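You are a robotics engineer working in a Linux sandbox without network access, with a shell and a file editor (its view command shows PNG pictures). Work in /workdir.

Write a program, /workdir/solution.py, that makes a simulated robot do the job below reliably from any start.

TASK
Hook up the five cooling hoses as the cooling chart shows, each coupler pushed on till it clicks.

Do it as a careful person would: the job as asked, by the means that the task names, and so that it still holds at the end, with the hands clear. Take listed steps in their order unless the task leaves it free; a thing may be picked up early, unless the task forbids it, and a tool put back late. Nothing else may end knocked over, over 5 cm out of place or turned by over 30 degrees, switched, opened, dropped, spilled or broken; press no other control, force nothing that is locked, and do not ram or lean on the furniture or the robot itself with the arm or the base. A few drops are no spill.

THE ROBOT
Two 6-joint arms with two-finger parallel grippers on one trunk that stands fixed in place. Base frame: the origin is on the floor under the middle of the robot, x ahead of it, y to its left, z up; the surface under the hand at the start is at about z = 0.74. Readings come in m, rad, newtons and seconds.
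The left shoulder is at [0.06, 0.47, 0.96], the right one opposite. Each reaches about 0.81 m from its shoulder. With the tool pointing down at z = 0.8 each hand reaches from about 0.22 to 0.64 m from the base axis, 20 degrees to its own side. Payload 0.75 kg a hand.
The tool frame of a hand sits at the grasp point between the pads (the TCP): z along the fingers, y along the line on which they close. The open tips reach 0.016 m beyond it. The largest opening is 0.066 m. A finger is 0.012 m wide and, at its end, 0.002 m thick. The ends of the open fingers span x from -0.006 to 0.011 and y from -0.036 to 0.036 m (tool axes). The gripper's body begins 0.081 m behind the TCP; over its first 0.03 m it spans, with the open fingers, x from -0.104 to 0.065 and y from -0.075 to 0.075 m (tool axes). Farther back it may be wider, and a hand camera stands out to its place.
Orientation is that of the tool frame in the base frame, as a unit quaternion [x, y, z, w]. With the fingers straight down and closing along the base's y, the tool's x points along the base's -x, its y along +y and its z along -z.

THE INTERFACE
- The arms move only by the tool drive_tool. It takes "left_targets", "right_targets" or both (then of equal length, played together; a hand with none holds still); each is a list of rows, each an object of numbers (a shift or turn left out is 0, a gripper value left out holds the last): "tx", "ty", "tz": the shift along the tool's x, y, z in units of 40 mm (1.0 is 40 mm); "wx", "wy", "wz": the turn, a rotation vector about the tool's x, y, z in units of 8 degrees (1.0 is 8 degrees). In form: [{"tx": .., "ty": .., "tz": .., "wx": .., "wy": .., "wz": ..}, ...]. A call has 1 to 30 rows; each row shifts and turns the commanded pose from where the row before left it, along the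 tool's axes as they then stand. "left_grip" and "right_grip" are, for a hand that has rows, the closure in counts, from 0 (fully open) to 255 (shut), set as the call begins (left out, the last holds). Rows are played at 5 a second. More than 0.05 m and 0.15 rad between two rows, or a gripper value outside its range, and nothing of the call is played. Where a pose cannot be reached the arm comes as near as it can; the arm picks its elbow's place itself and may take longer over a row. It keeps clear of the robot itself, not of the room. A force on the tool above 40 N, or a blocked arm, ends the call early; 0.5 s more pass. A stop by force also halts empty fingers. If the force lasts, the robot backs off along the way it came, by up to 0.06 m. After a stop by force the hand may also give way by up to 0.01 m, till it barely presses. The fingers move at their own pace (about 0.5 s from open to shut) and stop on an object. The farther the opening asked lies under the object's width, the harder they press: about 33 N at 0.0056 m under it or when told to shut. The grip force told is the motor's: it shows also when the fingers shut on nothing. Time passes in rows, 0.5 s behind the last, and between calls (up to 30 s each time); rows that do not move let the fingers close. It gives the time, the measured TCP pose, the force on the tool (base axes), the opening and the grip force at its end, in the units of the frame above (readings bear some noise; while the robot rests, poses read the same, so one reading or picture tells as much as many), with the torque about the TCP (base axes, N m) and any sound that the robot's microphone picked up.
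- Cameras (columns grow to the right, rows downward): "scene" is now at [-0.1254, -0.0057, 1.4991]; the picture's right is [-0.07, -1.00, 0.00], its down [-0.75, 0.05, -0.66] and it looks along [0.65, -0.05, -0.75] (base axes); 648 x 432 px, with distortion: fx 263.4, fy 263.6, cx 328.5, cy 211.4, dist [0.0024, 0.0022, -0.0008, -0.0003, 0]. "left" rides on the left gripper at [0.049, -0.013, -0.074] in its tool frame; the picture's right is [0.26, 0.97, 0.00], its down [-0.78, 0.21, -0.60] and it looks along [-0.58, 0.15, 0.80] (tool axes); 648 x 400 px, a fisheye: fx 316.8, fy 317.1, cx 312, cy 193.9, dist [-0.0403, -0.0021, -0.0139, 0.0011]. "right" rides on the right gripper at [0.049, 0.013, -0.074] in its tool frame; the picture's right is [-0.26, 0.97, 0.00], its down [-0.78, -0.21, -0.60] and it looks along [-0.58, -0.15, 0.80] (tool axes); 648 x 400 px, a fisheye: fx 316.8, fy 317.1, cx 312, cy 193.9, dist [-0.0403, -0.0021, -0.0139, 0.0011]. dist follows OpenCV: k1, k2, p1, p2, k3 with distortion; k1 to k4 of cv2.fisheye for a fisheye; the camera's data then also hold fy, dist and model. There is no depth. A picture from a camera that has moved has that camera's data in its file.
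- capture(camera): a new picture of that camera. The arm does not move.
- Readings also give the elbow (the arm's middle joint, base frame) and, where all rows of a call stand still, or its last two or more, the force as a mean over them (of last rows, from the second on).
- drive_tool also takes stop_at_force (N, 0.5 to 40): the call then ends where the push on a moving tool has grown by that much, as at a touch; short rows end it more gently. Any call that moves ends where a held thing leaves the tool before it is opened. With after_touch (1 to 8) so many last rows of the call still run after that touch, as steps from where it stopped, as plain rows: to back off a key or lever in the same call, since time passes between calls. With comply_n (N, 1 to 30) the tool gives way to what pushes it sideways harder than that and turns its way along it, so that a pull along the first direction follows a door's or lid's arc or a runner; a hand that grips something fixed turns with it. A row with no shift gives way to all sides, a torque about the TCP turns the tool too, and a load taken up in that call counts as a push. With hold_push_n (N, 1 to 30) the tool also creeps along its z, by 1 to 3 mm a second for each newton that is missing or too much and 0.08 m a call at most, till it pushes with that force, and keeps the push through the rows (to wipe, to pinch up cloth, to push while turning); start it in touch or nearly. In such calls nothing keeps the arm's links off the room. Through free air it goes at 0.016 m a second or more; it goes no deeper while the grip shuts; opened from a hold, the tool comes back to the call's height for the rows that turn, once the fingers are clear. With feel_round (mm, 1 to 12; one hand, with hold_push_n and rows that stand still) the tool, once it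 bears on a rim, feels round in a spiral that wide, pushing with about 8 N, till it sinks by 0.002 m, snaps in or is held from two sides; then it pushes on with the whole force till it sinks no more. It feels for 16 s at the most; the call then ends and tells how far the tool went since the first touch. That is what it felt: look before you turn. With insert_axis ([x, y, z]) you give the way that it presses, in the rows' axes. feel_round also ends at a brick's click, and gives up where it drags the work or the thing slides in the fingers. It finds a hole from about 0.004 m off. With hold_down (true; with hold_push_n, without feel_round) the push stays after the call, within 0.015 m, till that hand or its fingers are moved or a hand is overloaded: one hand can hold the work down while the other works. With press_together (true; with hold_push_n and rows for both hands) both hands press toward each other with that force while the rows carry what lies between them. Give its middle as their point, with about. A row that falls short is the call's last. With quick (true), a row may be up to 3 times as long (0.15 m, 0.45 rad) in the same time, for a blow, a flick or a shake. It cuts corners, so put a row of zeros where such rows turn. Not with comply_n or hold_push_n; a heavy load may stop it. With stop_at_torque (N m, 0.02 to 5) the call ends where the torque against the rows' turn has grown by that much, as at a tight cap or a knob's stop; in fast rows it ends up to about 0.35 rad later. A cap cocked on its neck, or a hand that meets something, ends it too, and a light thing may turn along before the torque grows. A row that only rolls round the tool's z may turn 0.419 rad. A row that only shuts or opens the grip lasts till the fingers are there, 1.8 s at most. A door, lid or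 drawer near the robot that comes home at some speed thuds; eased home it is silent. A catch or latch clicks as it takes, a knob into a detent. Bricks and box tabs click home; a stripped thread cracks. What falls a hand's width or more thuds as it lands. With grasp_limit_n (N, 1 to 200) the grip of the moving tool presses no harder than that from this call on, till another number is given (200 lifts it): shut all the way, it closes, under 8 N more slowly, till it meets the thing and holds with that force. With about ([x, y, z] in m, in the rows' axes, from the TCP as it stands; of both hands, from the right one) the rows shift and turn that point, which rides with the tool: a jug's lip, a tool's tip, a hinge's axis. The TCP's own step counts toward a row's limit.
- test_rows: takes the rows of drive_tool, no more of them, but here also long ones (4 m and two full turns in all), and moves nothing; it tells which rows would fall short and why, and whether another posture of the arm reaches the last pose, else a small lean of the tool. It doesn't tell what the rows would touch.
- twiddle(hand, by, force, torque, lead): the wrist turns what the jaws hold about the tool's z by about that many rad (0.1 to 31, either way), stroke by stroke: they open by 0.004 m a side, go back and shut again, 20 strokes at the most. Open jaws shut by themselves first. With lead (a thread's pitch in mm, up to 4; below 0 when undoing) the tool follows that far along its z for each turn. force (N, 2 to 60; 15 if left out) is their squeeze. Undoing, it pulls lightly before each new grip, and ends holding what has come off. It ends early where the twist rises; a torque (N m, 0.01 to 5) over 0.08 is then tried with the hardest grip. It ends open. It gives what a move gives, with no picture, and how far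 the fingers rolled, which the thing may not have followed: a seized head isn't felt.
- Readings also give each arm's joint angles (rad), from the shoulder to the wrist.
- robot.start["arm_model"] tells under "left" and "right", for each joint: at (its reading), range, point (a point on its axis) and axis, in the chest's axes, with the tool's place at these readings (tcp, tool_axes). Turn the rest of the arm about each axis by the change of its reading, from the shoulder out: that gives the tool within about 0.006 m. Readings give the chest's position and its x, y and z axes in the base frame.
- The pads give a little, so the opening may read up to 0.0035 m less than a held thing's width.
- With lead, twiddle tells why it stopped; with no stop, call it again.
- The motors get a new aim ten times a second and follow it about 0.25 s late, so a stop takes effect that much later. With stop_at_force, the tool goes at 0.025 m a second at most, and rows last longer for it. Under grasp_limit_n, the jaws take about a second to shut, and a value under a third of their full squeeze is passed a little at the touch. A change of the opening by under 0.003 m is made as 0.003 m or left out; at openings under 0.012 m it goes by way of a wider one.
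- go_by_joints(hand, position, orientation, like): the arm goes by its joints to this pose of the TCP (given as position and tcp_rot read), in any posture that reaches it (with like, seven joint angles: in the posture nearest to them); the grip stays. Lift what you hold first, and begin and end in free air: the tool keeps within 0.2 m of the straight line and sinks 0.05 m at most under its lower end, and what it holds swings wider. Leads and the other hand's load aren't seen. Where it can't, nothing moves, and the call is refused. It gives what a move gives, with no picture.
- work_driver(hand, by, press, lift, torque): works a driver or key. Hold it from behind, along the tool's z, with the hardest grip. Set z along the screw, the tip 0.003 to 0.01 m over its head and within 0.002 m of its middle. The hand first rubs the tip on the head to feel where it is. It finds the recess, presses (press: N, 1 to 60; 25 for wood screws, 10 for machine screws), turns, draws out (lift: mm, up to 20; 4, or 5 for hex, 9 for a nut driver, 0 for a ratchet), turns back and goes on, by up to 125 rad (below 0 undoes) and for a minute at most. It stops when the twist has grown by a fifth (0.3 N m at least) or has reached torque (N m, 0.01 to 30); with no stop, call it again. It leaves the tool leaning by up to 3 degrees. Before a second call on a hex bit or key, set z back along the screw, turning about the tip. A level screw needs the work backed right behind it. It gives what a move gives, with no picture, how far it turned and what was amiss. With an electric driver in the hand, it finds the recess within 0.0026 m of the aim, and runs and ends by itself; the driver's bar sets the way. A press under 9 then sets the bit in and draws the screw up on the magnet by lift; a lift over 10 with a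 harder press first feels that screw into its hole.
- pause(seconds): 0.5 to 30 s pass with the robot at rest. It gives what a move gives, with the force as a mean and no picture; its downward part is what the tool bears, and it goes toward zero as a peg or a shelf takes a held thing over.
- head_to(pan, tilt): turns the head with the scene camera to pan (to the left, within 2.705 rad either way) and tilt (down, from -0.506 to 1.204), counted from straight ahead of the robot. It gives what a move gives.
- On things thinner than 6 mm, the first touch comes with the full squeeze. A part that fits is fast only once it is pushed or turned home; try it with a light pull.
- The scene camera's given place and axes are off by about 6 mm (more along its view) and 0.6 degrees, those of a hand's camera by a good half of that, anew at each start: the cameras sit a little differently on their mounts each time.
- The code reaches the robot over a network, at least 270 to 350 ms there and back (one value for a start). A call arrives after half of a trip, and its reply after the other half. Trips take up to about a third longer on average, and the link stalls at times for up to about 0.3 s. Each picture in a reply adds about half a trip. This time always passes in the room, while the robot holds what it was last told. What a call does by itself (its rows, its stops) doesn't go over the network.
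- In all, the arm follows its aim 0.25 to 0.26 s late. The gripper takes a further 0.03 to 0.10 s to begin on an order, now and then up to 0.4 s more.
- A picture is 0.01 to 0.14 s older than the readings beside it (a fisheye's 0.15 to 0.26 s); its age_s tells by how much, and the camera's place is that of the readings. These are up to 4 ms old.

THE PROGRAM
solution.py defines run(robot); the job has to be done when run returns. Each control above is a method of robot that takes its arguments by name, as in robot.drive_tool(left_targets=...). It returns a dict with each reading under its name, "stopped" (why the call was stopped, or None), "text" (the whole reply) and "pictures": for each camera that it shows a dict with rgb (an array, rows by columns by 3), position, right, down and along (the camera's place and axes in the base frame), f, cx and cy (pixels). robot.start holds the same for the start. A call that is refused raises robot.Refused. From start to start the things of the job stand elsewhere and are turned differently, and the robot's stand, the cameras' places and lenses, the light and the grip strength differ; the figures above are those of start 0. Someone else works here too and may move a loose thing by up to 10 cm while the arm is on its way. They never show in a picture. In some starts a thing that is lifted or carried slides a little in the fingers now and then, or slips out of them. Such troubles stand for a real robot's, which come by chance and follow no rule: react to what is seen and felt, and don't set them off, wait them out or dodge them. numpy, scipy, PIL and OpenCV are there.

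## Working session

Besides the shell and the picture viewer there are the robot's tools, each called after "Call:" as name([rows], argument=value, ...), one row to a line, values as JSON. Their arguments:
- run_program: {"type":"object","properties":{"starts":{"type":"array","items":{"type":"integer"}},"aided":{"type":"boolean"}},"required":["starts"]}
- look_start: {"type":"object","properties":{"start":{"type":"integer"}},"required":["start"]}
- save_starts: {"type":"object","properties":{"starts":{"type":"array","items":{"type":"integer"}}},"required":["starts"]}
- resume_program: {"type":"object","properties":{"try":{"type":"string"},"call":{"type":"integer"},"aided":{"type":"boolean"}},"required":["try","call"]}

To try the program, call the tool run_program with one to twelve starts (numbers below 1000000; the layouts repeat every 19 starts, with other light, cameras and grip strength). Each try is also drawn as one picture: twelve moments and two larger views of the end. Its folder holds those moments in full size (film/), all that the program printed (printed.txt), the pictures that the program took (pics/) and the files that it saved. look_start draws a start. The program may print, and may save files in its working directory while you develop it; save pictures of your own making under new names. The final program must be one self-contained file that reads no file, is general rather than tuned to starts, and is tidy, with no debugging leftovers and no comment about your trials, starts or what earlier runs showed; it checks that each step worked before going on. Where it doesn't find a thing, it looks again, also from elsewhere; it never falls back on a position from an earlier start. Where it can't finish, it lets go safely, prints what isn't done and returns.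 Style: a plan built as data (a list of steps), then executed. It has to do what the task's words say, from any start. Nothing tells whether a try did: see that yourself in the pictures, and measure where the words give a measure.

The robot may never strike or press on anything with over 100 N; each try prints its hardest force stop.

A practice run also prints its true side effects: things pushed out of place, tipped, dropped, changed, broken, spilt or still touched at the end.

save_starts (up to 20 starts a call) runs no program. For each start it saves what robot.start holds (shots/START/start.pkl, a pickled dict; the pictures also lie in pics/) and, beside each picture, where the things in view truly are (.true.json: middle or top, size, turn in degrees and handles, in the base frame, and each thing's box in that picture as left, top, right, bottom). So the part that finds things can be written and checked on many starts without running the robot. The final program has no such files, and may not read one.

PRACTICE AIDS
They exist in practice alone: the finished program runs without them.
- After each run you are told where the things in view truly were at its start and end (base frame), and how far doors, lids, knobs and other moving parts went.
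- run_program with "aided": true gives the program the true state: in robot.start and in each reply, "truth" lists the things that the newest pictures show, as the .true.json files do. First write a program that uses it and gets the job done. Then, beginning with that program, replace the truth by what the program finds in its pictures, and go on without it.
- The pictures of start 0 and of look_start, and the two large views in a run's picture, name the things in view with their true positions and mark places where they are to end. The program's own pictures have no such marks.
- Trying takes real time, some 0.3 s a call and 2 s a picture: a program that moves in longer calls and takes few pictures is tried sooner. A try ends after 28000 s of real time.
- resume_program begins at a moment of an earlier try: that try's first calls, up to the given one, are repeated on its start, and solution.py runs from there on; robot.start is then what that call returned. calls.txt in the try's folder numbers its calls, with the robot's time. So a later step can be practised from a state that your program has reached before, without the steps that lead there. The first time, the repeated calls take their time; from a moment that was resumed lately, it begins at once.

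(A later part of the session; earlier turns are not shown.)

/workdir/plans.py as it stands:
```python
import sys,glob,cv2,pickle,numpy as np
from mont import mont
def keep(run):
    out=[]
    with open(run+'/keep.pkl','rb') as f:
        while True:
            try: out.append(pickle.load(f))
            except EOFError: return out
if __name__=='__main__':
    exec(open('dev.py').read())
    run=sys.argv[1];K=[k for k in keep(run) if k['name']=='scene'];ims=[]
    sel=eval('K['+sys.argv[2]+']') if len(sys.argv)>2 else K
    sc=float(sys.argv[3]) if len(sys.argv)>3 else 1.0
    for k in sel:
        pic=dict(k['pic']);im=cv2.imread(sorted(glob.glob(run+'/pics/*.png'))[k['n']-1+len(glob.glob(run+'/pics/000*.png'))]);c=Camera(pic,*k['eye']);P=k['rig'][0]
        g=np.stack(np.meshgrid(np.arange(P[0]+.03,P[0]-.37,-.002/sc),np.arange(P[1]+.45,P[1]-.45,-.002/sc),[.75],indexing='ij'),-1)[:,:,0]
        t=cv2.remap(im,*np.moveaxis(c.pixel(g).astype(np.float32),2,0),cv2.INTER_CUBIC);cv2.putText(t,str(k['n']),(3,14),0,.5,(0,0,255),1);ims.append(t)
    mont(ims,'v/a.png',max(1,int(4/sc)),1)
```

```bash
cd /workdir && cat replay.py jam.py presses.py dev.py kp.py; ls runs | tail -20
```

```text
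exec(open('dev.py').read());exec(open('kp.py').read().split('keep\n')[1])
import sys,time
D=pickle.load(open(sys.argv[1],'rb'))
cfg=eval(sys.argv[2]);verbose='-v' in sys.argv
sq=lambda a:np.diag(np.square(np.r_[np.array(a[:3])/1000,np.radians(a[3:])]))
QF,QN=sq(cfg[0]),sq(cfg[1]);errs=[];t0=time.time();shares=[]
for d,L in D.items():
  for side in SIDES:
    sh=np.zeros(3);tw=np.eye(3);S=np.zeros(3);W=np.eye(3);P=sq([13,13,13,2.9,2.9,2.9])
    for e in L:
        if e['side']!=side: continue
        g=e['g'];place=g['place']-sh+S;R=W@tw.T
        x=g['x']*e['used'];sh=sh+x[:3];tw=turn(x[3:])@tw
        if e['nth']>1: continue
        v=kview(g);rig=krig(g);v.camera=eye=v.camera.at(place+R@(g['eye'][0]-g['place']),R@g['eye'][1])
        if e['nth']>=0: P=P+(QN if e['nth'] else QF)
        r=fit_hand(v,rig,place,P);x=r.x*(r.share()>.45);T=turn(x[3:]);S=S+x[:3];W=T@W
        if r.share()>.45: P=np.linalg.inv(r.information)
        shares.append(r.share())
        if 't' not in e: continue
        err=(np.array(e['t']['centre'])-e['rp']-rig.local(place+x[:3]+T@(eye.place-place)+T@eye.axes@e['pc']))*1000-[-5.3,0,1.7]
        if e['nth']==1: errs.append(err)
        if verbose and (np.abs(err[1:]).max()>1.6 or r.share()<.55): print(d[9:],side,e['port'],e['n'],e['nth'],err.round(1),round(r.share(),2),(x[:3]*1000).round(1),np.degrees(x[3:]).round(1),(np.sqrt(np.diag(P))[:3]*1000).round(1))
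errs=np.array(errs);print(cfg,'mean',errs.mean(0).round(2),'sd',errs.std(0).round(2),'max',np.abs(errs).max(0).round(1),'share',np.percentile(shares,[0,2,10,50]).round(2),round(time.time()-t0))
exec(open('dev.py').read())
import sys,re
LAY=pickle.load(open('lay19.pkl','rb'))
def keep(d):
    f=open(d+'/keep.pkl','rb');R=[]
    while True:
        try: R.append(pickle.load(f))
        except EOFError: return R
rows=[]
for d in sorted(sum([glob.glob(a) for a in sys.argv[1:]],[])):
    s=int(d.split('start')[1]);rp=LAY[s%19][1]
    K=keep(d);C={k['n']:k for k in K if k['name']=='coupler'};G={k['n']:k for k in K if k['name']=='rig'}
    cur=None
    for l in open(d+'/dbg.txt'):
        m=re.search(r'MOVE .* pick:\(.*?\),(-?\d+)',l)
        if m: pitch=m.group(1)
        if 'PLUG' in l: w=l.split('] ',1)[1].split(); port,side=w[1],w[2][0];roll=re.search(r'(-?[0-9.]+) *] lever',l).group(1);dep={};nth=0
        m=re.search(r'press (-?\d+) \[(\S+), (\S+), (\S+)\] \[.*?\] \[(\S+), (\S+), (\S+)\]',l)
        if m: dep.setdefault(int(m.group(1)),[float(x) for x in m.groups()[1:]])
        if 'pushed' in l:
            n=int(l.split(']')[0].split('p')[-1]);c,g=C[n],G[n]
            f=c['found'];A=frame(f['yaw'],f['rise'],f['roll'])
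            pc=c['eye'][1].T@(f['place']-c['eye'][0]);Ac=c['eye'][1].T@A
            T=turn(g['x'][3:]);ep=g['place']+g['x'][:3]+T@(g['eye'][0]-g['place']);eA=T@g['eye'][1]
            rig=Rig(*g['rig'][:2]);P=rig.local(ep+eA@pc);ax=(rig.axes.T@eA@Ac)[:,0]
            t=min((t for t in c['truth'] if 'coupler' in t['name']),key=lambda t:np.linalg.norm(np.array(t['centre'])-rp-P))
            e=(np.array(t['centre'])-rp-P)*1000
            ty=(t['yaw']+90+90)%180-90
            free=dep[9][0]-dep[4][0]>1.9 if 9 in dep else False
            kind='free' if free else 'miss' if dep[4][0]<-38.6 and 12 not in dep else 'JAM '
            print(f"{s:3d} p{n} {port}{side} p{pitch} roll{roll:5s} #{nth} {kind} {'OK' if 'True' in l else 'NO'} err {e[0]:5.1f} {e[1]:5.1f} {e[2]:5.1f} yaw {ty-np.degrees(heading(ax)):5.1f} tilt {90-t['tilt']} bel {np.degrees(np.arcsin(ax[2])):5.1f} heldrise {np.degrees(f['rise']):5.1f} hroll {np.degrees(f['roll']):4.0f} x {f['place'][0]*1000:.1f} z {f['place'][2]*1000:.1f} | at6 {dep[6]}")
            dep={};nth+=1
import sys,re,glob
for f in sorted(sum([glob.glob(a+'/dbg.txt') for a in sys.argv[1:]],[])):
    t=[]
    for l in open(f):
        m=re.search(r'MOVE .* pick:\(.*?\),(-?\d+)',l)
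        if m: pitch=m.group(1)
        if 'PLUG' in l: w=l.split('] ',1)[1].split(); h=f"{f.split('/')[1][4:]} {w[1]}{w[2][0]} p{pitch}"
        if '  fit' in l: m=re.search(r'\[(.*?),.*rise(\S+)',l.split('fit')[1]); fit=f"x{m.group(1)} r{m.group(2)}"
        m=re.search(r'press (-?\d+) \[(\S+), (\S+), (\S+)\] \[.*?\] \[(\S+), (\S+), (\S+)\]',l)
        if m and int(m.group(1))>=4 and (not t or int(m.group(1))>last or not isinstance(t[-1],str) or True):
            F=int(m.group(1))
            if not t or F>last: t.append(f"{-float(m.group(2)):.1f}"); last=F; rd=(sum(float(m.group(i))**2 for i in (5,6,7)))**.5; yz=(m.group(3),m.group(4))
        if 'HEARD' in l: t.append('*')
        if 'STOPPED' in l and t: t.append('S')
        if 'pushed' in l: print(h,fit,'OK' if 'True' in l else 'NO',' '.join(t),f"|{last} rd{rd:.0f}",yz); t=[]
import glob,pickle
src=''.join(open(f).read() for f in sorted(glob.glob('/workdir/src/[a-y]_*.py')) if 'hand0' not in f)
open('/tmp/lib.py','w').write(src)
exec(compile(src,'/tmp/lib.py','exec'))
from mont import mont
from zoom import zoom
np.set_printoptions(suppress=True,linewidth=170,precision=4)
def rpose(r,s): return np.array(r[s+'_position']),Rotation.from_quat(r[s+'_tcp_rot']).as_matrix()
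def draw(view,camera,ol,sc=3,roi=None,im=None):
    im=np.asarray(view.camera.picture['rgb'])[...,::-1].copy()
    px,n=normals(camera,ol[0],ol[1])
    off,st,cl=view.edges(px,n,ol[2],2.5)
    if roi is None: roi=(0,0,im.shape[1],im.shape[0])
    if np.isscalar(roi):
        c=np.median(px,0).astype(int);x0=int(np.clip(c[0]-roi,0,im.shape[1]-2*roi));y0=int(np.clip(c[1]-roi,0,im.shape[0]-2*roi));roi=(x0,y0,x0+2*roi,y0+2*roi)
    im=zoom(im,*roi,sc,0,1.3)
    for p,o,s,c in zip(px,off,st,cl):
        q=((p-roi[:2]+.5)*sc-.5)
        cv2.circle(im,tuple(np.round(q*8).astype(int).tolist()),10,(255,255,0) if not c else (0,255,0) if s>.5 and abs(o)<1.2 else (255,0,255),-1,cv2.LINE_AA,3)
    return im
def drawplan(P,hoses,sc=1.5):
    m=np.clip(P.maps[...,[1,0,2]]+P.maps[...,[0]]*[0,0,1]+P.maps[...,[3]]*.6+~P.clear[...,None]*.15,0,1)
    im=cv2.resize((m[::-1,::-1]*255).astype(np.uint8),None,fx=sc,fy=sc);H,W=P.clear.shape
    f=lambda p:np.round((np.array([W,H])-.5-((np.asarray(p)[...,:2]-P.low)/CELL)[...,::-1])*sc-.5).astype(np.int32)
    for h in hoses:
        cv2.polylines(im,[f(h.path)],False,(0,255,0),1)
        for e in h.ends:
            if isinstance(e,Coupler): cv2.arrowedLine(im,tuple(f(e.point(TAIL)).tolist()),tuple(f(e.point(.03)).tolist()),(255,0,255),1)
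    return im
import glob,pickle,cv2,numpy as np
from plans import keep
def kview(k):
    pic=dict(k['pic']);pic['rgb']=cv2.imdecode(pic['rgb'],1);v=View(pic);v.camera=v.camera.at(*k['eye'])
    v.clear=np.unpackbits(k['clear'])[:v.clear.size].reshape(v.clear.shape).astype(np.float32);return v
def krig(k):
    r=Rig(*k['rig'][:2]);r.taken=dict(k['rig'][2]);return r
021_start12
021_start17
022_start1
022_start2
022_start3
022_start4
022_start7
022_start9
023_start0
023_start1
023_start10
023_start12
023_start13
023_start16
023_start2
023_start3
023_start5
023_start6
023_start7
023_start8
```

```bash
cd /workdir && grep -c "held up" runs/023_start*/dbg.txt; grep -B22 -A8 -m1 "held up" runs/023_start3/dbg.txt | cut -c1-200; cat runs/023_start3/printed.txt
```

```text
runs/023_start0/dbg.txt:0
runs/023_start1/dbg.txt:0
runs/023_start10/dbg.txt:0
runs/023_start12/dbg.txt:0
runs/023_start13/dbg.txt:9
runs/023_start16/dbg.txt:0
runs/023_start2/dbg.txt:5
runs/023_start3/dbg.txt:0
runs/023_start5/dbg.txt:5
runs/023_start6/dbg.txt:0
runs/023_start7/dbg.txt:0
runs/023_start8/dbg.txt:0
taken 123456ABCD
```

```bash
cd /workdir && python3 presses.py "runs/023_start*" | cut -c1-170 | head -150
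```

```text
start0 6r p20 x20.8 r2.9 OK 37.7 36.9 34.8 33.9 32.2 31.5 29.0 * 25.9 |22 rd32 ('2.0', '-0.2')
start0 Cr p20 x19.9 r5.4 OK 37.3 36.1 33.5 32.8 32.2 30.6 * 26.2 |20 rd27 ('1.3', '-0.3')
start0 Bl p20 x19.9 r-0.3 OK 37.8 34.8 31.9 30.8 29.7 * 26.5 |18 rd30 ('1.2', '-0.2')
start0 1l p20 x20.3 r0.8 OK 36.4 35.2 32.6 31.4 30.6 27.7 * 26.2 |20 rd38 ('0.3', '1.4')
start0 2l p20 x20.0 r1.3 OK 35.4 34.1 31.4 30.2 29.1 * 26.1 |18 rd28 ('0.4', '-0.1')
start0 5l p20 x20.2 r-1.0 OK 38.8 38.0 35.3 33.8 33.2 32.5 30.7 S * 27.5 |22 rd0 ('0.4', '1.0')
start0 Al p20 x19.0 r-2.3 OK 35.2 32.9 31.5 31.6 30.8 * 26.2 |18 rd24 ('0.5', '1.1')
start0 3l p15 x16.2 r-5.4 NO 40.1 39.6 39.7 |9 rd29 ('-0.4', '0.1')
start0 3l p15 x16.6 r-8.3 OK 37.9 36.9 34.8 33.3 32.7 32.2 31.3 31.5 * |22 rd38 ('-0.7', '-0.1')
start0 4l p15 x18.4 r-1.8 OK 38.9 36.7 34.3 33.5 32.5 32.0 31.7 31.7 S * |22 rd36 ('-1.5', '1.1')
start0 Dr p20 x17.4 r-7.3 OK 36.8 35.5 33.0 31.9 30.7 29.8 * 26.2 |20 rd30 ('1.2', '-0.0')
start1 6r p20 x19.6 r-0.9 OK 36.9 36.0 33.2 32.6 32.1 29.3 * 25.9 |20 rd30 ('1.2', '1.2')
start1 Cr p20 x19.4 r-0.6 OK 37.0 35.9 32.9 32.4 31.8 30.5 29.6 * 26.5 |22 rd32 ('1.4', '1.2')
start1 5r p15 x18.8 r-1.5 OK 38.0 37.0 34.0 33.5 32.5 31.2 28.5 S * 25.8 |22 rd9 ('-0.4', '1.6')
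start1 2l p20 x21.4 r-0.4 OK * * |22 rd9 ('-0.4', '1.6')
start1 Dr p20 x18.3 r2.0 OK 38.5 37.7 35.3 34.3 34.3 33.1 * 29.5 |20 rd27 ('0.6', '0.2')
start1 4r p15 x15.7 r-6.2 OK 37.0 34.3 33.8 33.3 32.8 30.6 * 26.8 |20 rd35 ('-0.3', '-0.6')
start1 3l p20 x18.5 r2.8 OK 35.2 33.6 32.0 30.7 30.5 29.7 * 25.6 |20 rd30 ('0.7', '-1.6')
start1 Al p20 x19.9 r0.9 OK 37.6 34.0 31.5 30.0 29.5 28.5 * 25.3 |20 rd28 ('1.6', '-0.0')
start1 Bl p20 x19.4 r-0.4 OK 37.4 37.8 37.5 30.2 29.3 28.7 27.7 27.2 * |22 rd38 ('0.1', '0.0')
start1 1l p20 x16.6 r-2.7 OK 35.1 33.2 31.9 31.8 30.8 30.1 29.7 28.3 * |22 rd38 ('-0.7', '-0.4')
start10 2l p20 x19.2 r-0.9 OK 37.9 34.9 32.4 31.8 30.8 30.1 30.4 S 30.3 * |22 rd3 ('-1.0', '1.3')
start10 5l p20 x19.0 r0.9 OK 35.2 33.4 32.1 31.1 30.0 30.2 S * 26.6 |20 rd1 ('-0.4', '-1.2')
start10 3l p20 x17.5 r-0.6 OK 39.2 38.7 35.2 34.5 34.1 33.1 32.5 32.3 * |22 rd20 ('-0.3', '-0.2')
start10 Al p20 x19.6 r-2.3 OK 36.2 34.9 32.6 31.5 30.4 * 25.7 |18 rd26 ('-1.2', '2.0')
start10 Bl p20 x20.3 r0.4 OK 36.2 34.3 33.4 32.9 32.2 31.1 * 26.5 |20 rd26 ('0.6', '0.7')
start10 1l p20 x18.2 r-4.2 OK 38.2 35.2 32.6 31.7 30.1 30.1 * 26.4 |20 rd29 ('0.3', '0.3')
start10 Dr p20 x17.1 r0.3 OK 36.6 34.6 33.9 33.5 32.4 * 29.4 |18 rd25 ('1.6', '-0.8')
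start10 4r p20 x18.0 r-0.9 NO * * 37.0 36.8 S S |22 rd39 ('4.8', '-0.4')
start10 4r p20 x16.8 r-3.3 NO 40.9 40.5 40.3 |9 rd20 ('2.6', '-0.8')
start10 4r p20 x16.8 r-3.6 NO 41.4 41.0 41.2 |9 rd13 ('1.9', '-1.1')
start10 4r p20 x16.7 r-3.7 NO 41.2 41.1 40.6 |9 rd19 ('1.1', '-0.0')
start10 4r p20 x16.7 r-3.3 NO 40.7 40.6 40.3 |9 rd9 ('3.0', '-2.1')
start10 4r p20 x16.3 r-3.1 NO 41.3 40.9 41.5 |9 rd18 ('1.7', '0.9')
start12 Al p20 x19.1 r0.6 OK 37.0 36.0 33.8 33.0 32.6 31.7 * 27.4 |20 rd27 ('-1.7', '1.7')
start12 3l p20 x19.7 r-0.5 OK 37.8 35.2 34.4 31.7 30.3 30.1 * 26.0 |20 rd21 ('-1.0', '1.0')
start12 Bl p20 x20.2 r0.6 OK 36.6 35.9 33.7 32.4 32.0 * 27.9 |18 rd26 ('-0.1', '-0.3')
start12 1l p20 x18.7 r-4.1 OK 35.8 34.6 32.3 30.8 30.1 29.2 * 25.4 |20 rd26 ('-1.6', '1.5')
start12 6r p20 x22.0 r4.4 OK 39.3 38.7 38.7 38.8 31.0 29.3 28.2 S 28.2 * |22 rd5 ('0.3', '1.8')
start12 Cr p20 x20.4 r2.7 OK 36.0 35.0 32.4 31.2 31.3 30.3 28.3 28.1 * |22 rd36 ('-0.7', '0.0')
start12 2r p20 x21.5 r4.8 OK 36.1 35.0 33.0 31.6 31.0 30.6 28.5 * 25.6 |22 rd32 ('-0.0', '0.0')
start12 5r p20 x21.9 r2.1 NO 38.0 37.9 37.6 37.6 37.0 35.2 33.8 S 33.9 S |22 rd2 ('-1.2', '2.5')
start12 5r p20 x19.9 r-1.4 NO 36.3 36.4 36.6 36.6 36.4 36.4 36.2 35.5 S |22 rd33 ('-1.5', '-0.4')
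start12 5r p20 x19.3 r-2.8 NO 38.0 38.5 37.5 37.5 37.5 37.5 38.0 37.5 37.3 S |23 rd36 ('-0.0', '-2.4')
start12 5r p20 x18.5 r-0.7 OK 38.3 38.0 37.7 37.7 38.0 38.0 37.7 37.7 * |22 rd34 ('-0.2', '0.3')
start12 Dr p20 x21.3 r1.9 OK 37.5 37.2 36.9 36.4 29.4 28.5 27.3 26.9 S * |22 rd39 ('-0.2', '0.9')
start12 4r p20 x17.8 r-2.4 NO 38.7 39.5 39.3 |9 rd17 ('-0.3', '0.1')
start12 4r p20 x17.6 r-4.7 NO 39.6 39.8 39.8 |9 rd17 ('-1.0', '-0.0')
start12 4r p20 x17.4 r-5.8 NO 40.6 40.6 40.8 |9 rd11 ('0.5', '-1.5')
start12 4r p20 x18.0 r-5.1 OK 34.7 32.0 30.6 29.7 29.2 * 25.6 |18 rd31 ('-1.4', '0.4')
start13 1l p20 x21.1 r0.1 OK 36.8 35.3 32.4 31.6 30.7 * 27.2 |18 rd32 ('-0.4', '-0.0')
start13 Bl p20 x20.5 r-0.4 OK 37.3 36.0 34.0 32.9 32.4 31.7 * 27.1 |20 rd28 ('-0.4', '2.5')
start13 2l p20 x19.6 r-1.1 OK 37.1 36.1 33.8 32.5 31.8 30.5 * 27.4 |20 rd34 ('-0.4', '0.7')
start13 5l p20 x18.9 r-0.8 OK 37.5 36.8 33.7 32.3 31.6 * 28.0 |18 rd17 ('-1.4', '1.1')
start13 Al p15 x17.4 r1.4 OK 38.7 36.4 35.8 34.1 33.7 * 30.0 |18 rd26 ('-1.2', '1.3')
start13 3l p20 x18.8 r-5.8 OK 38.0 36.4 33.1 32.8 31.2 * 27.7 |18 rd26 ('-0.8', '-0.2')
start13 4l p15 x17.0 r2.0 OK 38.6 37.4 34.5 33.3 32.6 31.1 * 27.8 |20 rd35 ('0.2', '0.6')
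start13 Dr p20 x19.5 r-1.0 OK 35.8 33.5 32.9 31.9 31.0 * 26.9 |18 rd32 ('1.8', '0.3')
start13 Cr p20 x19.6 r-0.4 OK 36.8 35.8 33.7 32.8 32.1 31.0 * 27.2 |20 rd34 ('0.6', '1.5')
start13 6r p20 x17.2 r-4.5 NO 36.4 36.2 36.2 35.6 35.8 S 36.4 |18 rd9 ('1.5', '0.6')
start13 6r p20 x16.5 r-5.4 NO 37.0 36.6 36.7 37.3 36.8 S 36.8 |18 rd9 ('-0.3', '-1.1')
start13 6r p20 x16.4 r-4.7 NO 36.9 36.6 36.7 36.2 36.3 S 37.0 |18 rd10 ('0.8', '-1.0')
start13 6r p20 x18.4 r-0.0 NO 35.9 35.5 36.4 35.7 35.9 35.8 S 36.2 35.8 34.8 29.5 S S |25 rd20 ('-0.0', '1.5')
start13 6r p20 x17.3 r-1.5 NO 36.5 36.6 36.2 36.7 36.3 35.9 36.2 S 37.0 S |22 rd5 ('1.1', '-0.1')
start13 6r p20 x17.0 r-0.0 NO 37.8 38.0 37.4 37.3 37.9 S 38.6 |18 rd10 ('1.7', '-1.6')
start13 6r p20 x16.4 r1.7 NO 37.7 37.4 37.4 37.7 37.0 S 38.3 S |18 rd5 ('1.1', '-2.0')
start13 6r p20 x16.8 r0.3 NO 37.3 37.3 37.5 37.1 36.8 36.9 37.2 37.2 37.0 37.2 |25 rd37 ('3.0', '-1.3')
start13 6r p20 x16.0 r2.0 NO 38.1 38.1 38.1 38.2 38.1 38.3 38.3 37.8 S |22 rd36 ('2.4', '-0.9')
start13 6r p20 x17.8 r-1.6 NO 36.9 36.8 36.7 36.5 35.9 36.6 36.1 35.9 S S |22 rd29 ('0.9', '-0.3')
start13 6r p20 x16.7 r-5.7 OK 36.7 37.2 36.9 36.7 36.7 36.6 36.6 37.3 S * |22 rd37 ('0.7', '-1.2')
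start16 2l p30 x21.3 r3.9 OK 35.7 33.9 33.0 32.2 31.2 * 27.6 |18 rd28 ('-0.5', '1.3')
start16 5l p20 x18.1 r-2.8 OK 36.8 35.8 33.4 32.8 32.0 30.1 * 26.6 |20 rd30 ('1.0', '-0.1')
start16 3l p20 x17.8 r2.2 OK 36.2 33.8 32.2 32.5 31.9 30.7 * 27.4 |20 rd31 ('0.4', '-0.6')
start16 Al p20 x19.2 r0.8 OK 35.8 34.3 32.5 31.5 30.6 * 26.6 |18 rd24 ('1.1', '-0.2')
start16 Bl p15 x18.0 r3.8 OK 37.3 34.7 34.2 32.4 31.9 * 27.7 |18 rd29 ('0.1', '1.3')
start16 1l p20 x17.8 r-5.0 OK 36.2 33.8 33.1 32.6 31.1 * 26.9 |18 rd29 ('1.2', '-0.4')
start16 4l p15 x18.1 r3.6 OK 34.7 34.2 32.0 31.4 29.6 * 26.0 |18 rd28 ('0.9', '0.0')
start16 Dr p20 x19.5 r5.7 OK 36.2 34.1 32.6 31.9 31.6 30.7 * 27.1 |20 rd32 ('0.1', '-0.4')
start16 Cr p15 x18.0 r2.6 OK 37.3 36.5 34.0 32.9 31.8 31.1 30.0 * 27.1 |22 rd39 ('0.0', '0.2')
start16 6r p20 x17.7 r-5.2 OK 36.4 34.0 31.5 29.7 27.7 26.3 26.4 S 24.6 * |22 rd8 ('0.3', '-1.7')
start2 Cr p20 x17.7 r2.0 OK 36.3 34.5 33.1 32.7 31.5 * 27.0 |18 rd25 ('0.7', '-0.1')
start2 6r p20 x18.6 r0.5 OK 36.9 34.3 32.6 31.7 30.4 28.1 * 25.6 |20 rd35 ('0.4', '0.7')
start2 5r p15 x17.1 r-1.6 OK 37.1 37.0 34.1 32.8 32.4 30.3 * 26.7 |20 rd39 ('1.0', '1.4')
start2 2l p15 x18.8 r0.3 OK 34.5 32.7 30.6 29.8 29.2 27.6 25.4 S * 21.9 |22 rd7 ('0.6', '-1.9')
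start2 Al p15 x18.1 r0.4 OK 36.8 33.3 32.1 31.6 30.0 * 26.0 |18 rd30 ('1.8', '1.2')
start2 3l p20 x19.2 r-1.0 NO 33.0 33.3 32.8 32.5 31.9 S 30.9 |18 rd10 ('-0.3', '-0.3')
start2 3l p20 x18.5 r-5.4 NO 32.2 32.6 32.3 32.3 32.0 31.5 S 31.9 S |20 rd2 ('0.2', '-1.4')
start2 3l p20 x18.9 r-7.5 NO 31.7 31.5 31.1 30.9 30.9 S 31.9 |18 rd2 ('-0.4', '-1.0')
start2 3l p20 x18.3 r-7.2 NO 32.7 33.2 32.3 33.1 32.7 32.2 32.1 32.0 32.2 S 33.2 |25 rd1 ('-3.5', '-3.7')
start2 3l p20 x18.5 r-3.0 NO 32.6 32.0 32.4 32.3 32.1 31.9 32.1 S 32.6 |22 rd10 ('-1.4', '-1.9')
start2 3l p20 x18.5 r-2.6 NO 31.9 31.8 32.0 32.1 31.9 31.1 32.0 S 32.6 S |22 rd9 ('-0.9', '-1.7')
start2 3l p20 x16.4 r-9.9 NO 33.1 32.7 32.2 32.1 33.0 32.0 32.0 32.8 32.7 S |23 rd27 ('-2.3', '-1.6')
start2 3l p20 x16.2 r-10.0 NO 32.4 32.6 32.2 32.8 32.6 32.2 32.0 S 33.4 S |22 rd9 ('-0.1', '-4.1')
start2 3l p20 x17.9 r-2.1 NO 31.6 31.8 31.4 31.5 31.5 32.3 32.2 31.8 22.3 15.1 S |25 rd10 ('-7.2', '20.0')
start2 3l p20 x17.1 r-2.3 NO 33.4 33.7 33.6 34.1 32.9 33.1 34.1 S 33.8 S |22 rd10 ('-0.3', '-1.5')
start2 3l p20 x16.3 r-4.1 NO 34.5 34.9 34.9 34.2 34.4 S 35.5 |18 rd9 ('-0.4', '-2.1')
start2 3l p20 x15.9 r-4.2 OK 35.1 33.3 31.7 27.4 26.5 24.7 S * 21.3 |20 rd7 ('0.2', '-3.2')
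start2 Bl p20 x19.3 r0.1 OK 36.6 35.4 32.7 31.1 30.2 28.9 * 25.5 |20 rd33 ('1.5', '-1.8')
start2 1l p20 x19.6 r-6.3 OK 37.6 36.8 34.1 33.2 32.6 31.0 * 25.1 |20 rd35 ('0.8', '1.7')
start2 4r p15 x18.7 r-1.3 NO 37.8 37.8 37.4 37.9 36.5 34.2 S 34.1 |20 rd4 ('1.7', '2.1')
start2 4r p15 x17.0 r-2.8 NO 36.3 36.1 35.6 35.9 36.1 35.7 36.5 35.5 S |22 rd28 ('0.1', '0.0')
start2 4r p15 x17.0 r-4.8 NO 36.7 36.7 36.6 36.6 36.6 37.0 S 37.6 |20 rd12 ('-0.1', '0.6')
start2 4r p15 x15.5 r-3.2 OK 35.6 34.3 32.8 31.7 31.2 30.8 * 27.2 |20 rd21 ('0.3', '-1.1')
start2 Dr p20 x17.6 r-0.6 NO 37.0 36.4 36.4 36.5 35.9 36.3 35.8 35.8 36.1 S S |23 rd37 ('0.5', '-0.4')
start2 Dr p20 x17.4 r-7.0 OK 38.1 37.3 37.5 37.5 37.7 37.1 37.6 37.4 S * |22 rd39 ('-0.0', '-0.9')
start3 Cr p20 x20.4 r0.2 OK 36.6 34.2 30.9 29.0 28.3 27.4 * 24.2 |20 rd23 ('-0.9', '0.3')
start3 6r p20 x19.1 r-0.7 OK 34.8 32.9 31.8 30.7 30.3 28.7 * 24.9 |20 rd31 ('-0.4', '0.4')
start3 5r p15 x17.3 r2.7 OK 36.9 35.4 32.3 31.4 30.1 * 25.9 |18 rd31 ('-1.8', '0.3')
start3 2l p20 x19.3 r-1.3 OK 37.2 36.2 34.2 32.6 32.0 29.4 * 26.1 |20 rd32 ('-0.4', '1.6')
start3 Dr p20 x18.5 r-2.8 OK 36.8 34.7 32.9 32.4 30.8 * 25.8 |18 rd23 ('-1.3', '0.2')
start3 4r p15 x17.0 r1.5 OK 36.1 33.2 32.8 32.0 31.4 * 27.4 |18 rd36 ('-1.5', '-1.2')
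start3 Al p15 x18.6 r-1.1 OK 36.7 35.0 32.7 32.1 30.7 * 25.2 |18 rd24 ('0.3', '1.8')
start3 3l p20 x19.1 r-0.3 OK 37.3 37.3 36.9 37.6 36.3 35.9 36.1 S 36.7 * |22 rd1 ('-0.8', '0.3')
start3 Bl p20 x20.4 r-0.9 OK 37.5 37.6 37.1 37.4 29.1 28.0 27.2 27.0 * |22 rd39 ('-0.9', '1.3')
start3 1l p20 x15.0 r-3.4 OK 37.8 36.9 34.2 33.1 32.5 31.9 31.5 31.1 * |22 rd30 ('-1.4', '-0.9')
start5 Bl p20 x19.6 r0.9 OK 35.7 33.1 33.3 32.6 31.6 29.8 * 26.5 |20 rd34 ('-0.9', '-0.3')
start5 1l p20 x18.0 r-0.3 OK 37.0 36.3 33.6 33.1 32.2 * 28.2 |18 rd30 ('-0.0', '0.1')
start5 6r p20 x20.7 r4.5 OK 36.6 36.0 32.5 31.8 30.3 30.1 29.2 * 26.5 |22 rd27 ('1.6', '-0.7')
start5 Cr p20 x19.1 r-0.5 OK 37.9 36.2 34.2 33.8 32.1 30.0 * 26.3 |20 rd33 ('1.8', '1.3')
start5 5r p20 x20.3 r0.7 OK 36.5 35.2 32.6 32.1 32.1 29.0 * 24.7 |20 rd37 ('2.2', '0.8')
start5 2r p20 x18.3 r-0.8 NO 40.3 41.0 40.6 |9 rd23 ('1.5', '-0.8')
start5 2r p20 x18.5 r0.7 NO 39.5 39.7 39.2 |9 rd20 ('1.2', '-0.1')
start5 2r p20 x18.0 r0.7 NO 41.1 40.2 41.2 |9 rd24 ('3.2', '-1.3')
start5 2r p20 x17.8 r0.7 OK 38.1 36.5 34.2 33.5 32.3 32.7 * 28.0 |20 rd18 ('1.4', '1.1')
start5 Al p20 x19.6 r2.7 OK 37.4 36.2 33.6 32.5 31.4 29.6 * 26.4 |20 rd33 ('-0.1', '-0.0')
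start5 3l p20 x15.6 r-7.1 NO 36.7 36.7 36.6 36.3 35.8 35.4 34.8 S 35.4 S |22 rd4 ('-2.7', '0.0')
start5 3l p20 x14.7 r-7.5 NO 35.9 35.8 35.4 36.3 35.4 36.4 35.8 35.8 S |22 rd31 ('-3.1', '-0.5')
start5 3l p20 x20.1 r7.0 OK 36.6 36.4 36.1 36.0 36.1 S 36.2 * 26.8 |20 rd33 ('0.3', '0.3')
start5 Dr p20 x19.5 r11.8 OK 39.0 36.2 35.4 35.3 34.2 * 28.9 |18 rd29 ('2.1', '0.7')
start5 4r p15 x16.7 r-7.0 OK 39.8 39.9 37.1 36.0 35.2 33.6 * 28.8 |20 rd32 ('2.2', '2.0')
start6 Cr p20 x20.5 r-0.2 OK 35.6 33.6 31.8 30.3 29.4 * 26.2 |18 rd23 ('-1.1', '0.0')
start6 6r p20 x19.5 r1.3 OK 35.5 34.3 31.6 31.1 29.7 * 26.1 |18 rd29 ('-1.5', '-0.2')
start6 5r p15 x17.4 r0.0 OK 36.8 36.1 33.6 32.5 31.4 * 26.9 |18 rd30 ('-1.0', '1.5')
start6 2l p20 x21.6 r1.1 OK 34.0 33.6 30.4 29.3 29.0 26.7 * 22.8 |20 rd38 ('1.6', '-2.0')
start6 Dr p20 x18.2 r-2.2 OK * * |20 rd38 ('1.6', '-2.0')
start6 Al p20 x19.3 r4.4 OK 36.7 34.6 32.2 31.3 30.1 29.2 * 25.3 |20 rd27 ('2.1', '-1.5')
start6 3l p20 x17.0 r-0.8 OK 37.5 36.0 33.4 32.4 31.4 * 26.6 |18 rd28 ('3.3', '-0.8')
start6 4r p10 x15.4 r-4.7 OK 37.0 35.1 33.8 32.8 32.4 * 28.3 |18 rd33 ('-0.7', '-0.0')
start6 Bl p15 x18.8 r2.0 OK 36.6 35.0 32.5 31.1 30.7 28.7 * 25.1 |20 rd33 ('2.1', '-1.3')
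start6 1l p20 x15.6 r-0.5 OK 37.3 35.0 34.4 33.0 32.2 * 28.6 |18 rd27 ('1.1', '-1.2')
start7 3r p20 x18.4 r1.3 OK 39.1 36.4 33.5 33.0 31.8 31.1 29.0 * 25.4 |22 rd33 ('0.1', '1.9')
start7 Al p20 x19.8 r0.2 OK 35.4 34.9 32.5 31.4 30.6 29.0 * 26.7 |20 rd28 ('0.2', '0.0')
start7 Bl p20 x18.4 r0.1 OK 36.9 36.2 33.6 32.2 31.8 30.7 * 27.3 |20 rd32 ('-0.2', '1.3')
start7 1l p20 x17.3 r-4.5 OK 38.1 37.1 34.5 31.9 31.1 * 27.9 |18 rd35 ('-0.0', '1.0')
start7 2r p20 x19.0 r2.0 OK 35.9 34.1 32.2 31.7 31.1 29.6 * 25.4 |20 rd36 ('1.2', '-0.3')
start7 5r p20 x21.3 r1.8 NO 37.7 37.3 37.7 37.5 36.3 35.3 35.2 S 35.1 S |22 rd5 ('-2.3', '1.4')
start7 5r p20 x19.3 r1.2 OK 38.2 38.2 38.1 38.1 38.7 38.5 38.1 S 38.7 * |22 rd6 ('-1.4', '-1.2')
start7 Dr p20 x17.8 r4.6 OK 37.5 35.3 34.2 33.1 32.9 31.7 * 28.2 |20 rd28 ('0.8', '0.3')
start7 4r p15 x18.3 r1.1 OK 37.8 35.7 34.9 33.3 33.1 31.7 * 26.4 |20 rd35 ('0.9', '1.1')
start7 Cr p20 x20.5 r2.9 OK 36.9 35.4 34.4 33.8 32.7 * 26.5 |18 rd25 ('0.7', '0.8')
```

```bash
cd /workdir && grep -A32 "PLUG 2 left" runs/023_start1/dbg.txt | cut -c1-170 | head -50; echo; grep -A32 "PLUG D right" runs/023_start6/dbg.txt | cut -c1-170 | head -40
```

```text
[218 444s p38] PLUG 2 left [ 0. -0.] lever 0.405
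[219 446s p38]     move [1.4, 1.2, -0.8] [-0.0, 0.0, 0.2] 0.011 [-1.3, 0.8, -0.4]
[220 446s p39]   fit k[21.0, 0.1, -10.4] yaw0.1 rise-0.7 roll-2.5 s0.85
[220 446s p39]   rig [3.4, 0.3, -5.7] [0.7, -0.4, 0.8] 0.8
[221 449s p39]     move [-0.9, 0.5, -1.3] [0.0, 0.4, 0.0] 0.011 [-0.8, 0.5, 0.2]
[222 449s p40]   fit k[21.4, 0.1, -10.6] yaw-0.1 rise-0.4 roll-0.7 s0.75
[222 449s p40]   rig [-2.5, -1.2, 4.1] [-0.2, -0.3, -0.3] 0.79
[223 452s p40]     move [-2.3, 0.1, -0.5] [-0.1, 0.3, 0.0] 0.011 [0.6, 0.4, 0.5]
[224 454s p40]     move [-1.4, 1.3, -0.9] [0.1, 0.3, 0.0] 0.011 [1.4, -0.4, 1.0]
[225 455s p40]     move [0.6, 0.5, -1.3] [-0.0, 0.3, 0.1] 0.011 [1.0, -0.7, 1.9]
[226 456s p40]     move [-0.3, 0.4, 0.2] [-0.1, 0.4, 0.1] 0.011 [1.2, -0.9, 1.7]
[227 457s p40]     move [-0.7, 0.1, -0.2] [-0.0, 0.4, 0.2] 0.011 [1.2, -0.9, 1.7]
[228 459s p40]     press 0 [-42.1, 0.0, 0.0] [-0.0, 0.3, 0.1] [-6.8, 7.9, 1.7] 0.011 [0. 0.]
[229 460s p40]     press 2 [-39.1, 1.6, 1.5] [0.2, 0.2, 0.1] [-9.8, 10.5, 2.9] 0.011 [0. 0.]
[230 462s p40]     press 4 [-35.7, 0.6, -0.0] [0.2, 0.0, -0.3] [-8.1, 4.4, 1.1] 0.0108 [0. 0.]
[231 463s p40]     press 6 [-33.2, 0.3, 0.8] [0.2, 0.4, -0.1] [-13.6, 9.9, 2.0] 0.0109 [0. 0.]
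[232 465s p40]     press 9 [-31.0, 0.2, 0.9] [0.3, 0.2, -0.4] [-17.7, 9.8, 2.0] 0.0109 [0. 0.]
[233 466s p40]     press 12 [-29.6, -0.5, -0.2] [0.7, 0.3, -0.1] [-25.0, 14.0, 2.9] 0.011 [0. 0.]
[234 468s p40]     press 15 [-29.2, -0.2, -1.0] [0.8, 0.4, -0.3] [-26.5, 11.3, 3.1] 0.011 [0. 0.]
[235 469s p40]     press 18 [-26.5, 0.7, -1.8] [0.9, 0.2, -0.4] [-29.9, 14.9, 2.8] 0.011 [0. 0.]
[236 471s p40] HEARD snap
[236 471s p40]     press 20 [-22.9, 1.1, -0.0] [0.8, -0.1, -0.5] [-30.5, 12.4, 0.6] 0.011 [0. 0.]
[237 472s p40]     press 8 [-23.3, 0.6, -0.6] [0.7, 0.1, -0.5] [-16.0, 7.5, 1.3] 0.011 [0. 0.]
[238 474s p40]     press -2 [-23.4, 0.5, -0.7] [0.4, -0.0, -0.1] [12.1, -10.4, -5.4] 0.011 [-0. -0.]
[239 475s p40]     press -5 [-23.6, -0.2, 0.7] [0.0, -0.1, -0.1] [15.4, -11.1, -7.5] 0.011 [-0. -0.]
[240 477s p40]     press 0 [-23.1, 0.8, 0.4] [-0.0, 0.3, -0.1] [-3.6, 6.9, -6.2] 0.011 [0. 0.]
[240 477s p40] pushed True
[241 478s p40]     grip 148 0.0281
[242 480s p40]     move [2.3, 0.1, 2.5] [0.2, 0.2, 0.3] 0.0281 [1.2, -0.9, 1.7]
[244 483s p41] survey k['2','5'] r['6','C'] b[(416,528,-22),(390,392,7)]0.94 b[(410,294,14),(330,266,-7)]0.94 r[(352,282,-112),(314,256,-75)]
[244 483s p41] MOVE 2 14.4 left pick:(314,256,-75),30 lift: let_down:(388,109,18) put_down:(428,4,0)
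[245 492s p41]     move [-2.4, -2.8, -2.5] [-0.2, -0.1, 0.4] 0.035 [0.0, 0.0, 0.0]
[246 492s p42]   fit r[322.5, 258.9, 745.1] yaw-72.2 rise-7.1 roll13.2 s0.87

[215 426s p34] PLUG D right [0.14 0.  ] lever 0.15
[216 426s p34]     move [1.4, 1.2, 0.7] [0.2, -0.0, -0.2] 0.0109 [0.3, -1.0, 0.4]
[217 426s p35]   fit r[17.6, -0.5, -11.8] yaw0.2 rise-0.6 roll1.4 s0.74
[217 426s p35]   rig [-0.9, 1.6, -0.2] [0.1, 0.1, -0.2] 0.72
[218 429s p35]     move [-1.9, -0.2, -0.6] [-0.2, 0.4, 0.0] 0.0109 [1.2, -0.9, 0.7]
[219 429s p36]   fit r[18.2, -0.8, -12.3] yaw-0.4 rise-2.2 roll-2.1 s0.74
[219 429s p36]   rig [-1.2, 0.4, 1.2] [-0.2, -0.3, 0.1] 0.61
[220 432s p36]     move [1.0, -0.0, 0.7] [-0.2, 0.1, 0.5] 0.0109 [0.6, -0.9, 0.3]
[221 433s p36]     move [-1.2, 0.6, -0.7] [-0.1, 0.3, 0.3] 0.0109 [1.3, -1.3, 0.8]
[222 434s p36]     move [0.0, 0.1, -0.4] [-0.1, 0.4, 0.0] 0.0109 [1.3, -1.4, 1.0]
[223 435s p36]     move [-0.2, -0.5, -0.7] [-0.1, 0.4, -0.0] 0.0109 [1.5, -1.1, 1.4]
[224 436s p36]     move [0.2, -0.2, 1.0] [-0.1, 0.4, 0.1] 0.0109 [1.5, -1.1, 1.4]
[225 438s p36]     press 0 [-40.6, -0.1, 0.0] [-0.0, 0.5, -0.0] [-7.9, -1.6, 1.8] 0.0109 [0. 0.]
[226 439s p36]     press 2 [-38.6, -0.4, -0.1] [-0.2, 0.5, 0.1] [-7.9, -2.5, 1.1] 0.0109 [0. 0.]
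[227 441s p36]     press 4 [-36.3, -0.5, 0.6] [-0.1, 0.5, -0.0] [-11.5, -1.7, 2.6] 0.0109 [0. 0.]
[228 442s p36]     press 6 [-34.4, -0.6, 0.1] [-0.1, 0.7, 0.0] [-15.5, -3.2, 1.8] 0.0109 [0. 0.]
[229 443s p36]     press 9 [-33.0, -0.1, 0.8] [-0.1, 0.5, 0.2] [-21.3, -3.8, 2.2] 0.0109 [0. 0.]
[230 445s p36]     press 12 [-32.0, -0.9, 0.4] [-0.3, 0.7, 0.4] [-22.7, -2.5, 3.3] 0.0109 [0. 0.]
[231 446s p36]     press 15 [-32.0, -0.6, -0.5] [-0.2, 0.7, 0.3] [-29.4, -5.5, 2.0] 0.0109 [0. 0.]
[232 448s p36]     press 18 [-31.5, -0.7, -0.0] [-0.3, 0.7, 0.4] [-27.5, -2.8, 1.2] 0.0109 [0. 0.]
[233 449s p36] HEARD snap
[233 449s p36]     press 20 [-27.9, -1.1, 0.3] [-0.3, 0.2, 0.3] [-32.9, -4.5, -0.6] 0.0109 [0. 0.]
[234 451s p36]     press 8 [-27.7, -0.7, 0.6] [-0.2, 0.3, 0.2] [-18.6, -2.7, 3.1] 0.0109 [0. 0.]
[235 452s p36]     press -2 [-27.9, -0.6, 0.5] [-0.2, -0.2, 0.1] [12.6, 3.1, -6.8] 0.0109 [-0. -0.]
[236 454s p36]     press -5 [-28.6, -0.3, 0.8] [-0.2, -0.1, 0.4] [15.3, 4.3, -6.4] 0.0109 [-0. -0.]
[237 455s p36]     press 0 [-28.1, -0.6, 1.5] [-0.1, 0.1, 0.4] [-1.7, -1.6, -5.2] 0.0109 [0. 0.]
[237 455s p36] pushed True
[238 456s p36]     grip 148 0.0279
[239 459s p36]     move [1.5, -1.1, 2.5] [0.1, 0.2, -0.2] 0.0279 [1.5, -1.1, 1.4]
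[241 460s p37] survey k['2','5'] r['6','C'] b[(398,331,-14),(432,445,-14)] b[(444,201,52),(390,261,45)] r['D',None]0.32 r[(404,-187,-157),None]0.32
[241 460s p37] MOVE 2 4.7 left pick:(390,261,45),20 lift: let_down:(430,110,-20) plug:A
[242 468s p37]     move [-0.7, 0.3, -0.6] [0.3, 0.4, -0.2] 0.035 [0.0, 0.0, 0.0]
[243 468s p38]   fit b[391.6, 258.7, 746.7] yaw41.6 rise0.7 roll0.8 s0.88
```

```bash
cd /workdir && grep -B34 -A12 -m1 "held up" runs/023_start5/dbg.txt | cut -c1-200
```

```text
[441 834s p58]     press 17 [-36.2, -2.5, -0.9] [1.0, -0.2, -0.7] [-25.6, 8.4, 2.8] 0.011 [7. 0.]
[442 836s p58]     press 17 [-35.1, -1.9, -1.2] [0.9, -0.3, -0.6] [-14.6, 0.6, 2.5] 0.011 [-7.  0.]
[443 837s p58]     press 17 [-35.9, -3.4, -1.7] [0.7, -0.4, -0.7] [-14.8, -6.1, 1.9] 0.011 [-0.  0.]
[444 839s p58]     press 17 [-35.9, -3.4, -1.6] [0.8, -0.5, -0.9] [-20.2, 0.5, -0.1] 0.011 [-0.  0.]
[445 840s p58]     press 7 [-35.7, -2.0, -1.5] [0.7, -0.2, -0.6] [-11.2, 3.5, 1.7] 0.011 [-0.  0.]
[446 842s p58]     press -2 [-44.0, -6.7, -2.2] [0.4, -0.0, -0.7] [11.5, -13.1, -5.1] 0.011 [ 0. -0.]
[447 844s p58]     move [-0.6, -2.2, -0.1] [0.2, -0.1, -0.2] 0.011 [-0.5, -1.1, 4.6]
[447 844s p58] pushed False
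[448 845s p58]     move [-0.4, -2.2, 1.6] [0.1, -0.2, -0.1] 0.011 [-0.3, -0.0, 3.8]
[449 845s p59]   fit b[14.2, 0.3, -13.0] yaw0.1 rise-9.1 roll12.2 s0.72
[449 845s p59]   rig [0.5, 0.2, 1.2] [0.6, 0.2, 0.1] 0.61
[450 848s p59]     move [-1.5, -0.4, -1.2] [0.7, 0.2, -0.2] 0.011 [0.6, 0.2, 4.5]
[451 849s p59]     move [0.5, 0.8, -0.5] [0.2, 0.1, -0.2] 0.011 [0.3, -0.2, 4.8]
[452 850s p59]     move [0.4, -0.1, -0.2] [0.1, 0.2, -0.2] 0.011 [0.1, -0.1, 4.9]
[453 851s p59]     move [-0.6, 0.8, -1.4] [0.4, 0.2, -0.3] 0.011 [0.5, -0.7, 5.8]
[454 852s p59]     move [0.2, -0.0, -0.1] [0.2, 0.3, -0.2] 0.011 [0.5, -0.7, 5.8]
[455 854s p59]     press 0 [-40.7, 0.0, 0.2] [0.3, 0.3, -0.3] [-10.2, 10.9, 1.4] 0.011 [-0.  0.]
[456 855s p59]     press 2 [-36.4, 2.4, 1.2] [0.3, 0.2, -0.0] [-13.7, 14.2, 3.0] 0.011 [-0.  0.]
[457 857s p59]     press 4 [-36.6, 0.9, 0.2] [0.9, 0.4, -0.3] [-19.1, 16.2, 4.0] 0.011 [-0.  0.]
[458 858s p59]     press 6 [-36.4, 0.1, -0.4] [0.8, 0.5, -0.3] [-16.2, 10.0, 3.6] 0.011 [-0.  0.]
[459 860s p59]     press 9 [-36.1, 0.2, -0.3] [1.0, 0.4, -0.3] [-19.3, 10.3, 5.5] 0.011 [-0.  0.]
[460 861s p59]     press 12 [-36.0, -0.6, 0.3] [0.8, 0.3, -0.3] [-15.9, 2.5, 4.1] 0.011 [-0.  0.]
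[461 863s p59]     press 15 [-36.1, -0.5, -0.3] [0.9, 0.3, -0.4] [-23.8, 8.6, 3.9] 0.011 [-0.  0.]
[462 864s p59] STOPPED stopped in row 3 (left hand): the force on the tool passed its limit at 40 N (the readings are from after the stop); the commanded pose is now the measured one
[462 864s p59]     press 18 [-36.2, 0.3, -0.4] [1.1, 0.4, -0.4] [-5.6, 6.5, 0.0] 0.011 [-0.  0.]
[463 866s p59]     press 15 [-35.9, 0.0, -1.1] [1.2, 0.3, -0.4] [-23.6, 7.4, 1.3] 0.011 [-0.  0.]
[464 867s p59]     press 15 [-35.9, 0.0, -1.1] [1.2, 0.3, -0.5] [-23.8, 9.3, 2.6] 0.011 [-0.  0.]
[465 869s p59]     press 15 [-35.7, 0.2, -1.0] [1.3, 0.1, -0.6] [-26.4, 10.9, 7.3] 0.011 [-0. -4.]
[466 870s p59]     press 15 [-35.6, -0.0, -0.1] [1.4, 0.4, -0.5] [-33.5, 20.6, -1.2] 0.011 [-0.  4.]
[467 872s p59]     press 15 [-37.2, 2.6, -4.6] [2.0, 0.9, -0.4] [-3.7, 5.4, 2.3] 0.011 [-0.  0.]
[468 874s p59]     press 15 [-36.8, 12.2, -14.8] [3.0, 1.5, 0.1] [0.0, -1.1, -0.4] 0.011 [4. 0.]
[469 875s p59]     press 15 [-51.3, -8.4, -8.2] [2.0, 1.2, -1.6] [-6.5, 9.0, 1.1] 0.011 [-4.  0.]
[470 877s p59]     press 6 [-92.6, -15.3, -28.2] [3.5, 3.9, -3.1] [10.1, -12.5, -5.4] 0.011 [-0.  0.]
[471 878s p59]     press -2 [-169.5, -33.3, -15.4] [2.5, 4.3, -5.8] [7.7, -12.4, -5.5] 0.011 [ 0. -0.]
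[472 881s p59] TROUBLE in move the left hand was held up
[472 881s p59] TROUBLE in push_on the left hand was held up
[472 881s p59] TROUBLE in plug the left hand was held up
[472 881s p59]   rescue
[473 882s p59]     grip 255 0.011
[474 885s p59] TROUBLE in move the left hand was held up
[475 888s p59]     grip 148 0.0281
[476 890s p59] TROUBLE in move the left hand was held up
[479 894s p60] survey b['B','1'] k['2','5'] r['6','C'] b['A',(420,29,-37)] r[(366,-511,14),(422,-607,7)]
[479 894s p60] MOVE 3 4.8 left pick:(420,29,-37),20 plug:3
[480 902s p60]     move [-2.0, 1.1, -0.2] [0.5, 0.1, -0.1] 0.035 [0.0, 0.0, 0.0]
[481 902s p61]   fit b[415.8, 31.6, 761.7] yaw-41.4 rise9.0 roll18.0 s0.73
[481 902s p61]   fit b[418.8, 31.1, 748.7] yaw-38.9 rise-11.4 roll-5.1 s0.43
```

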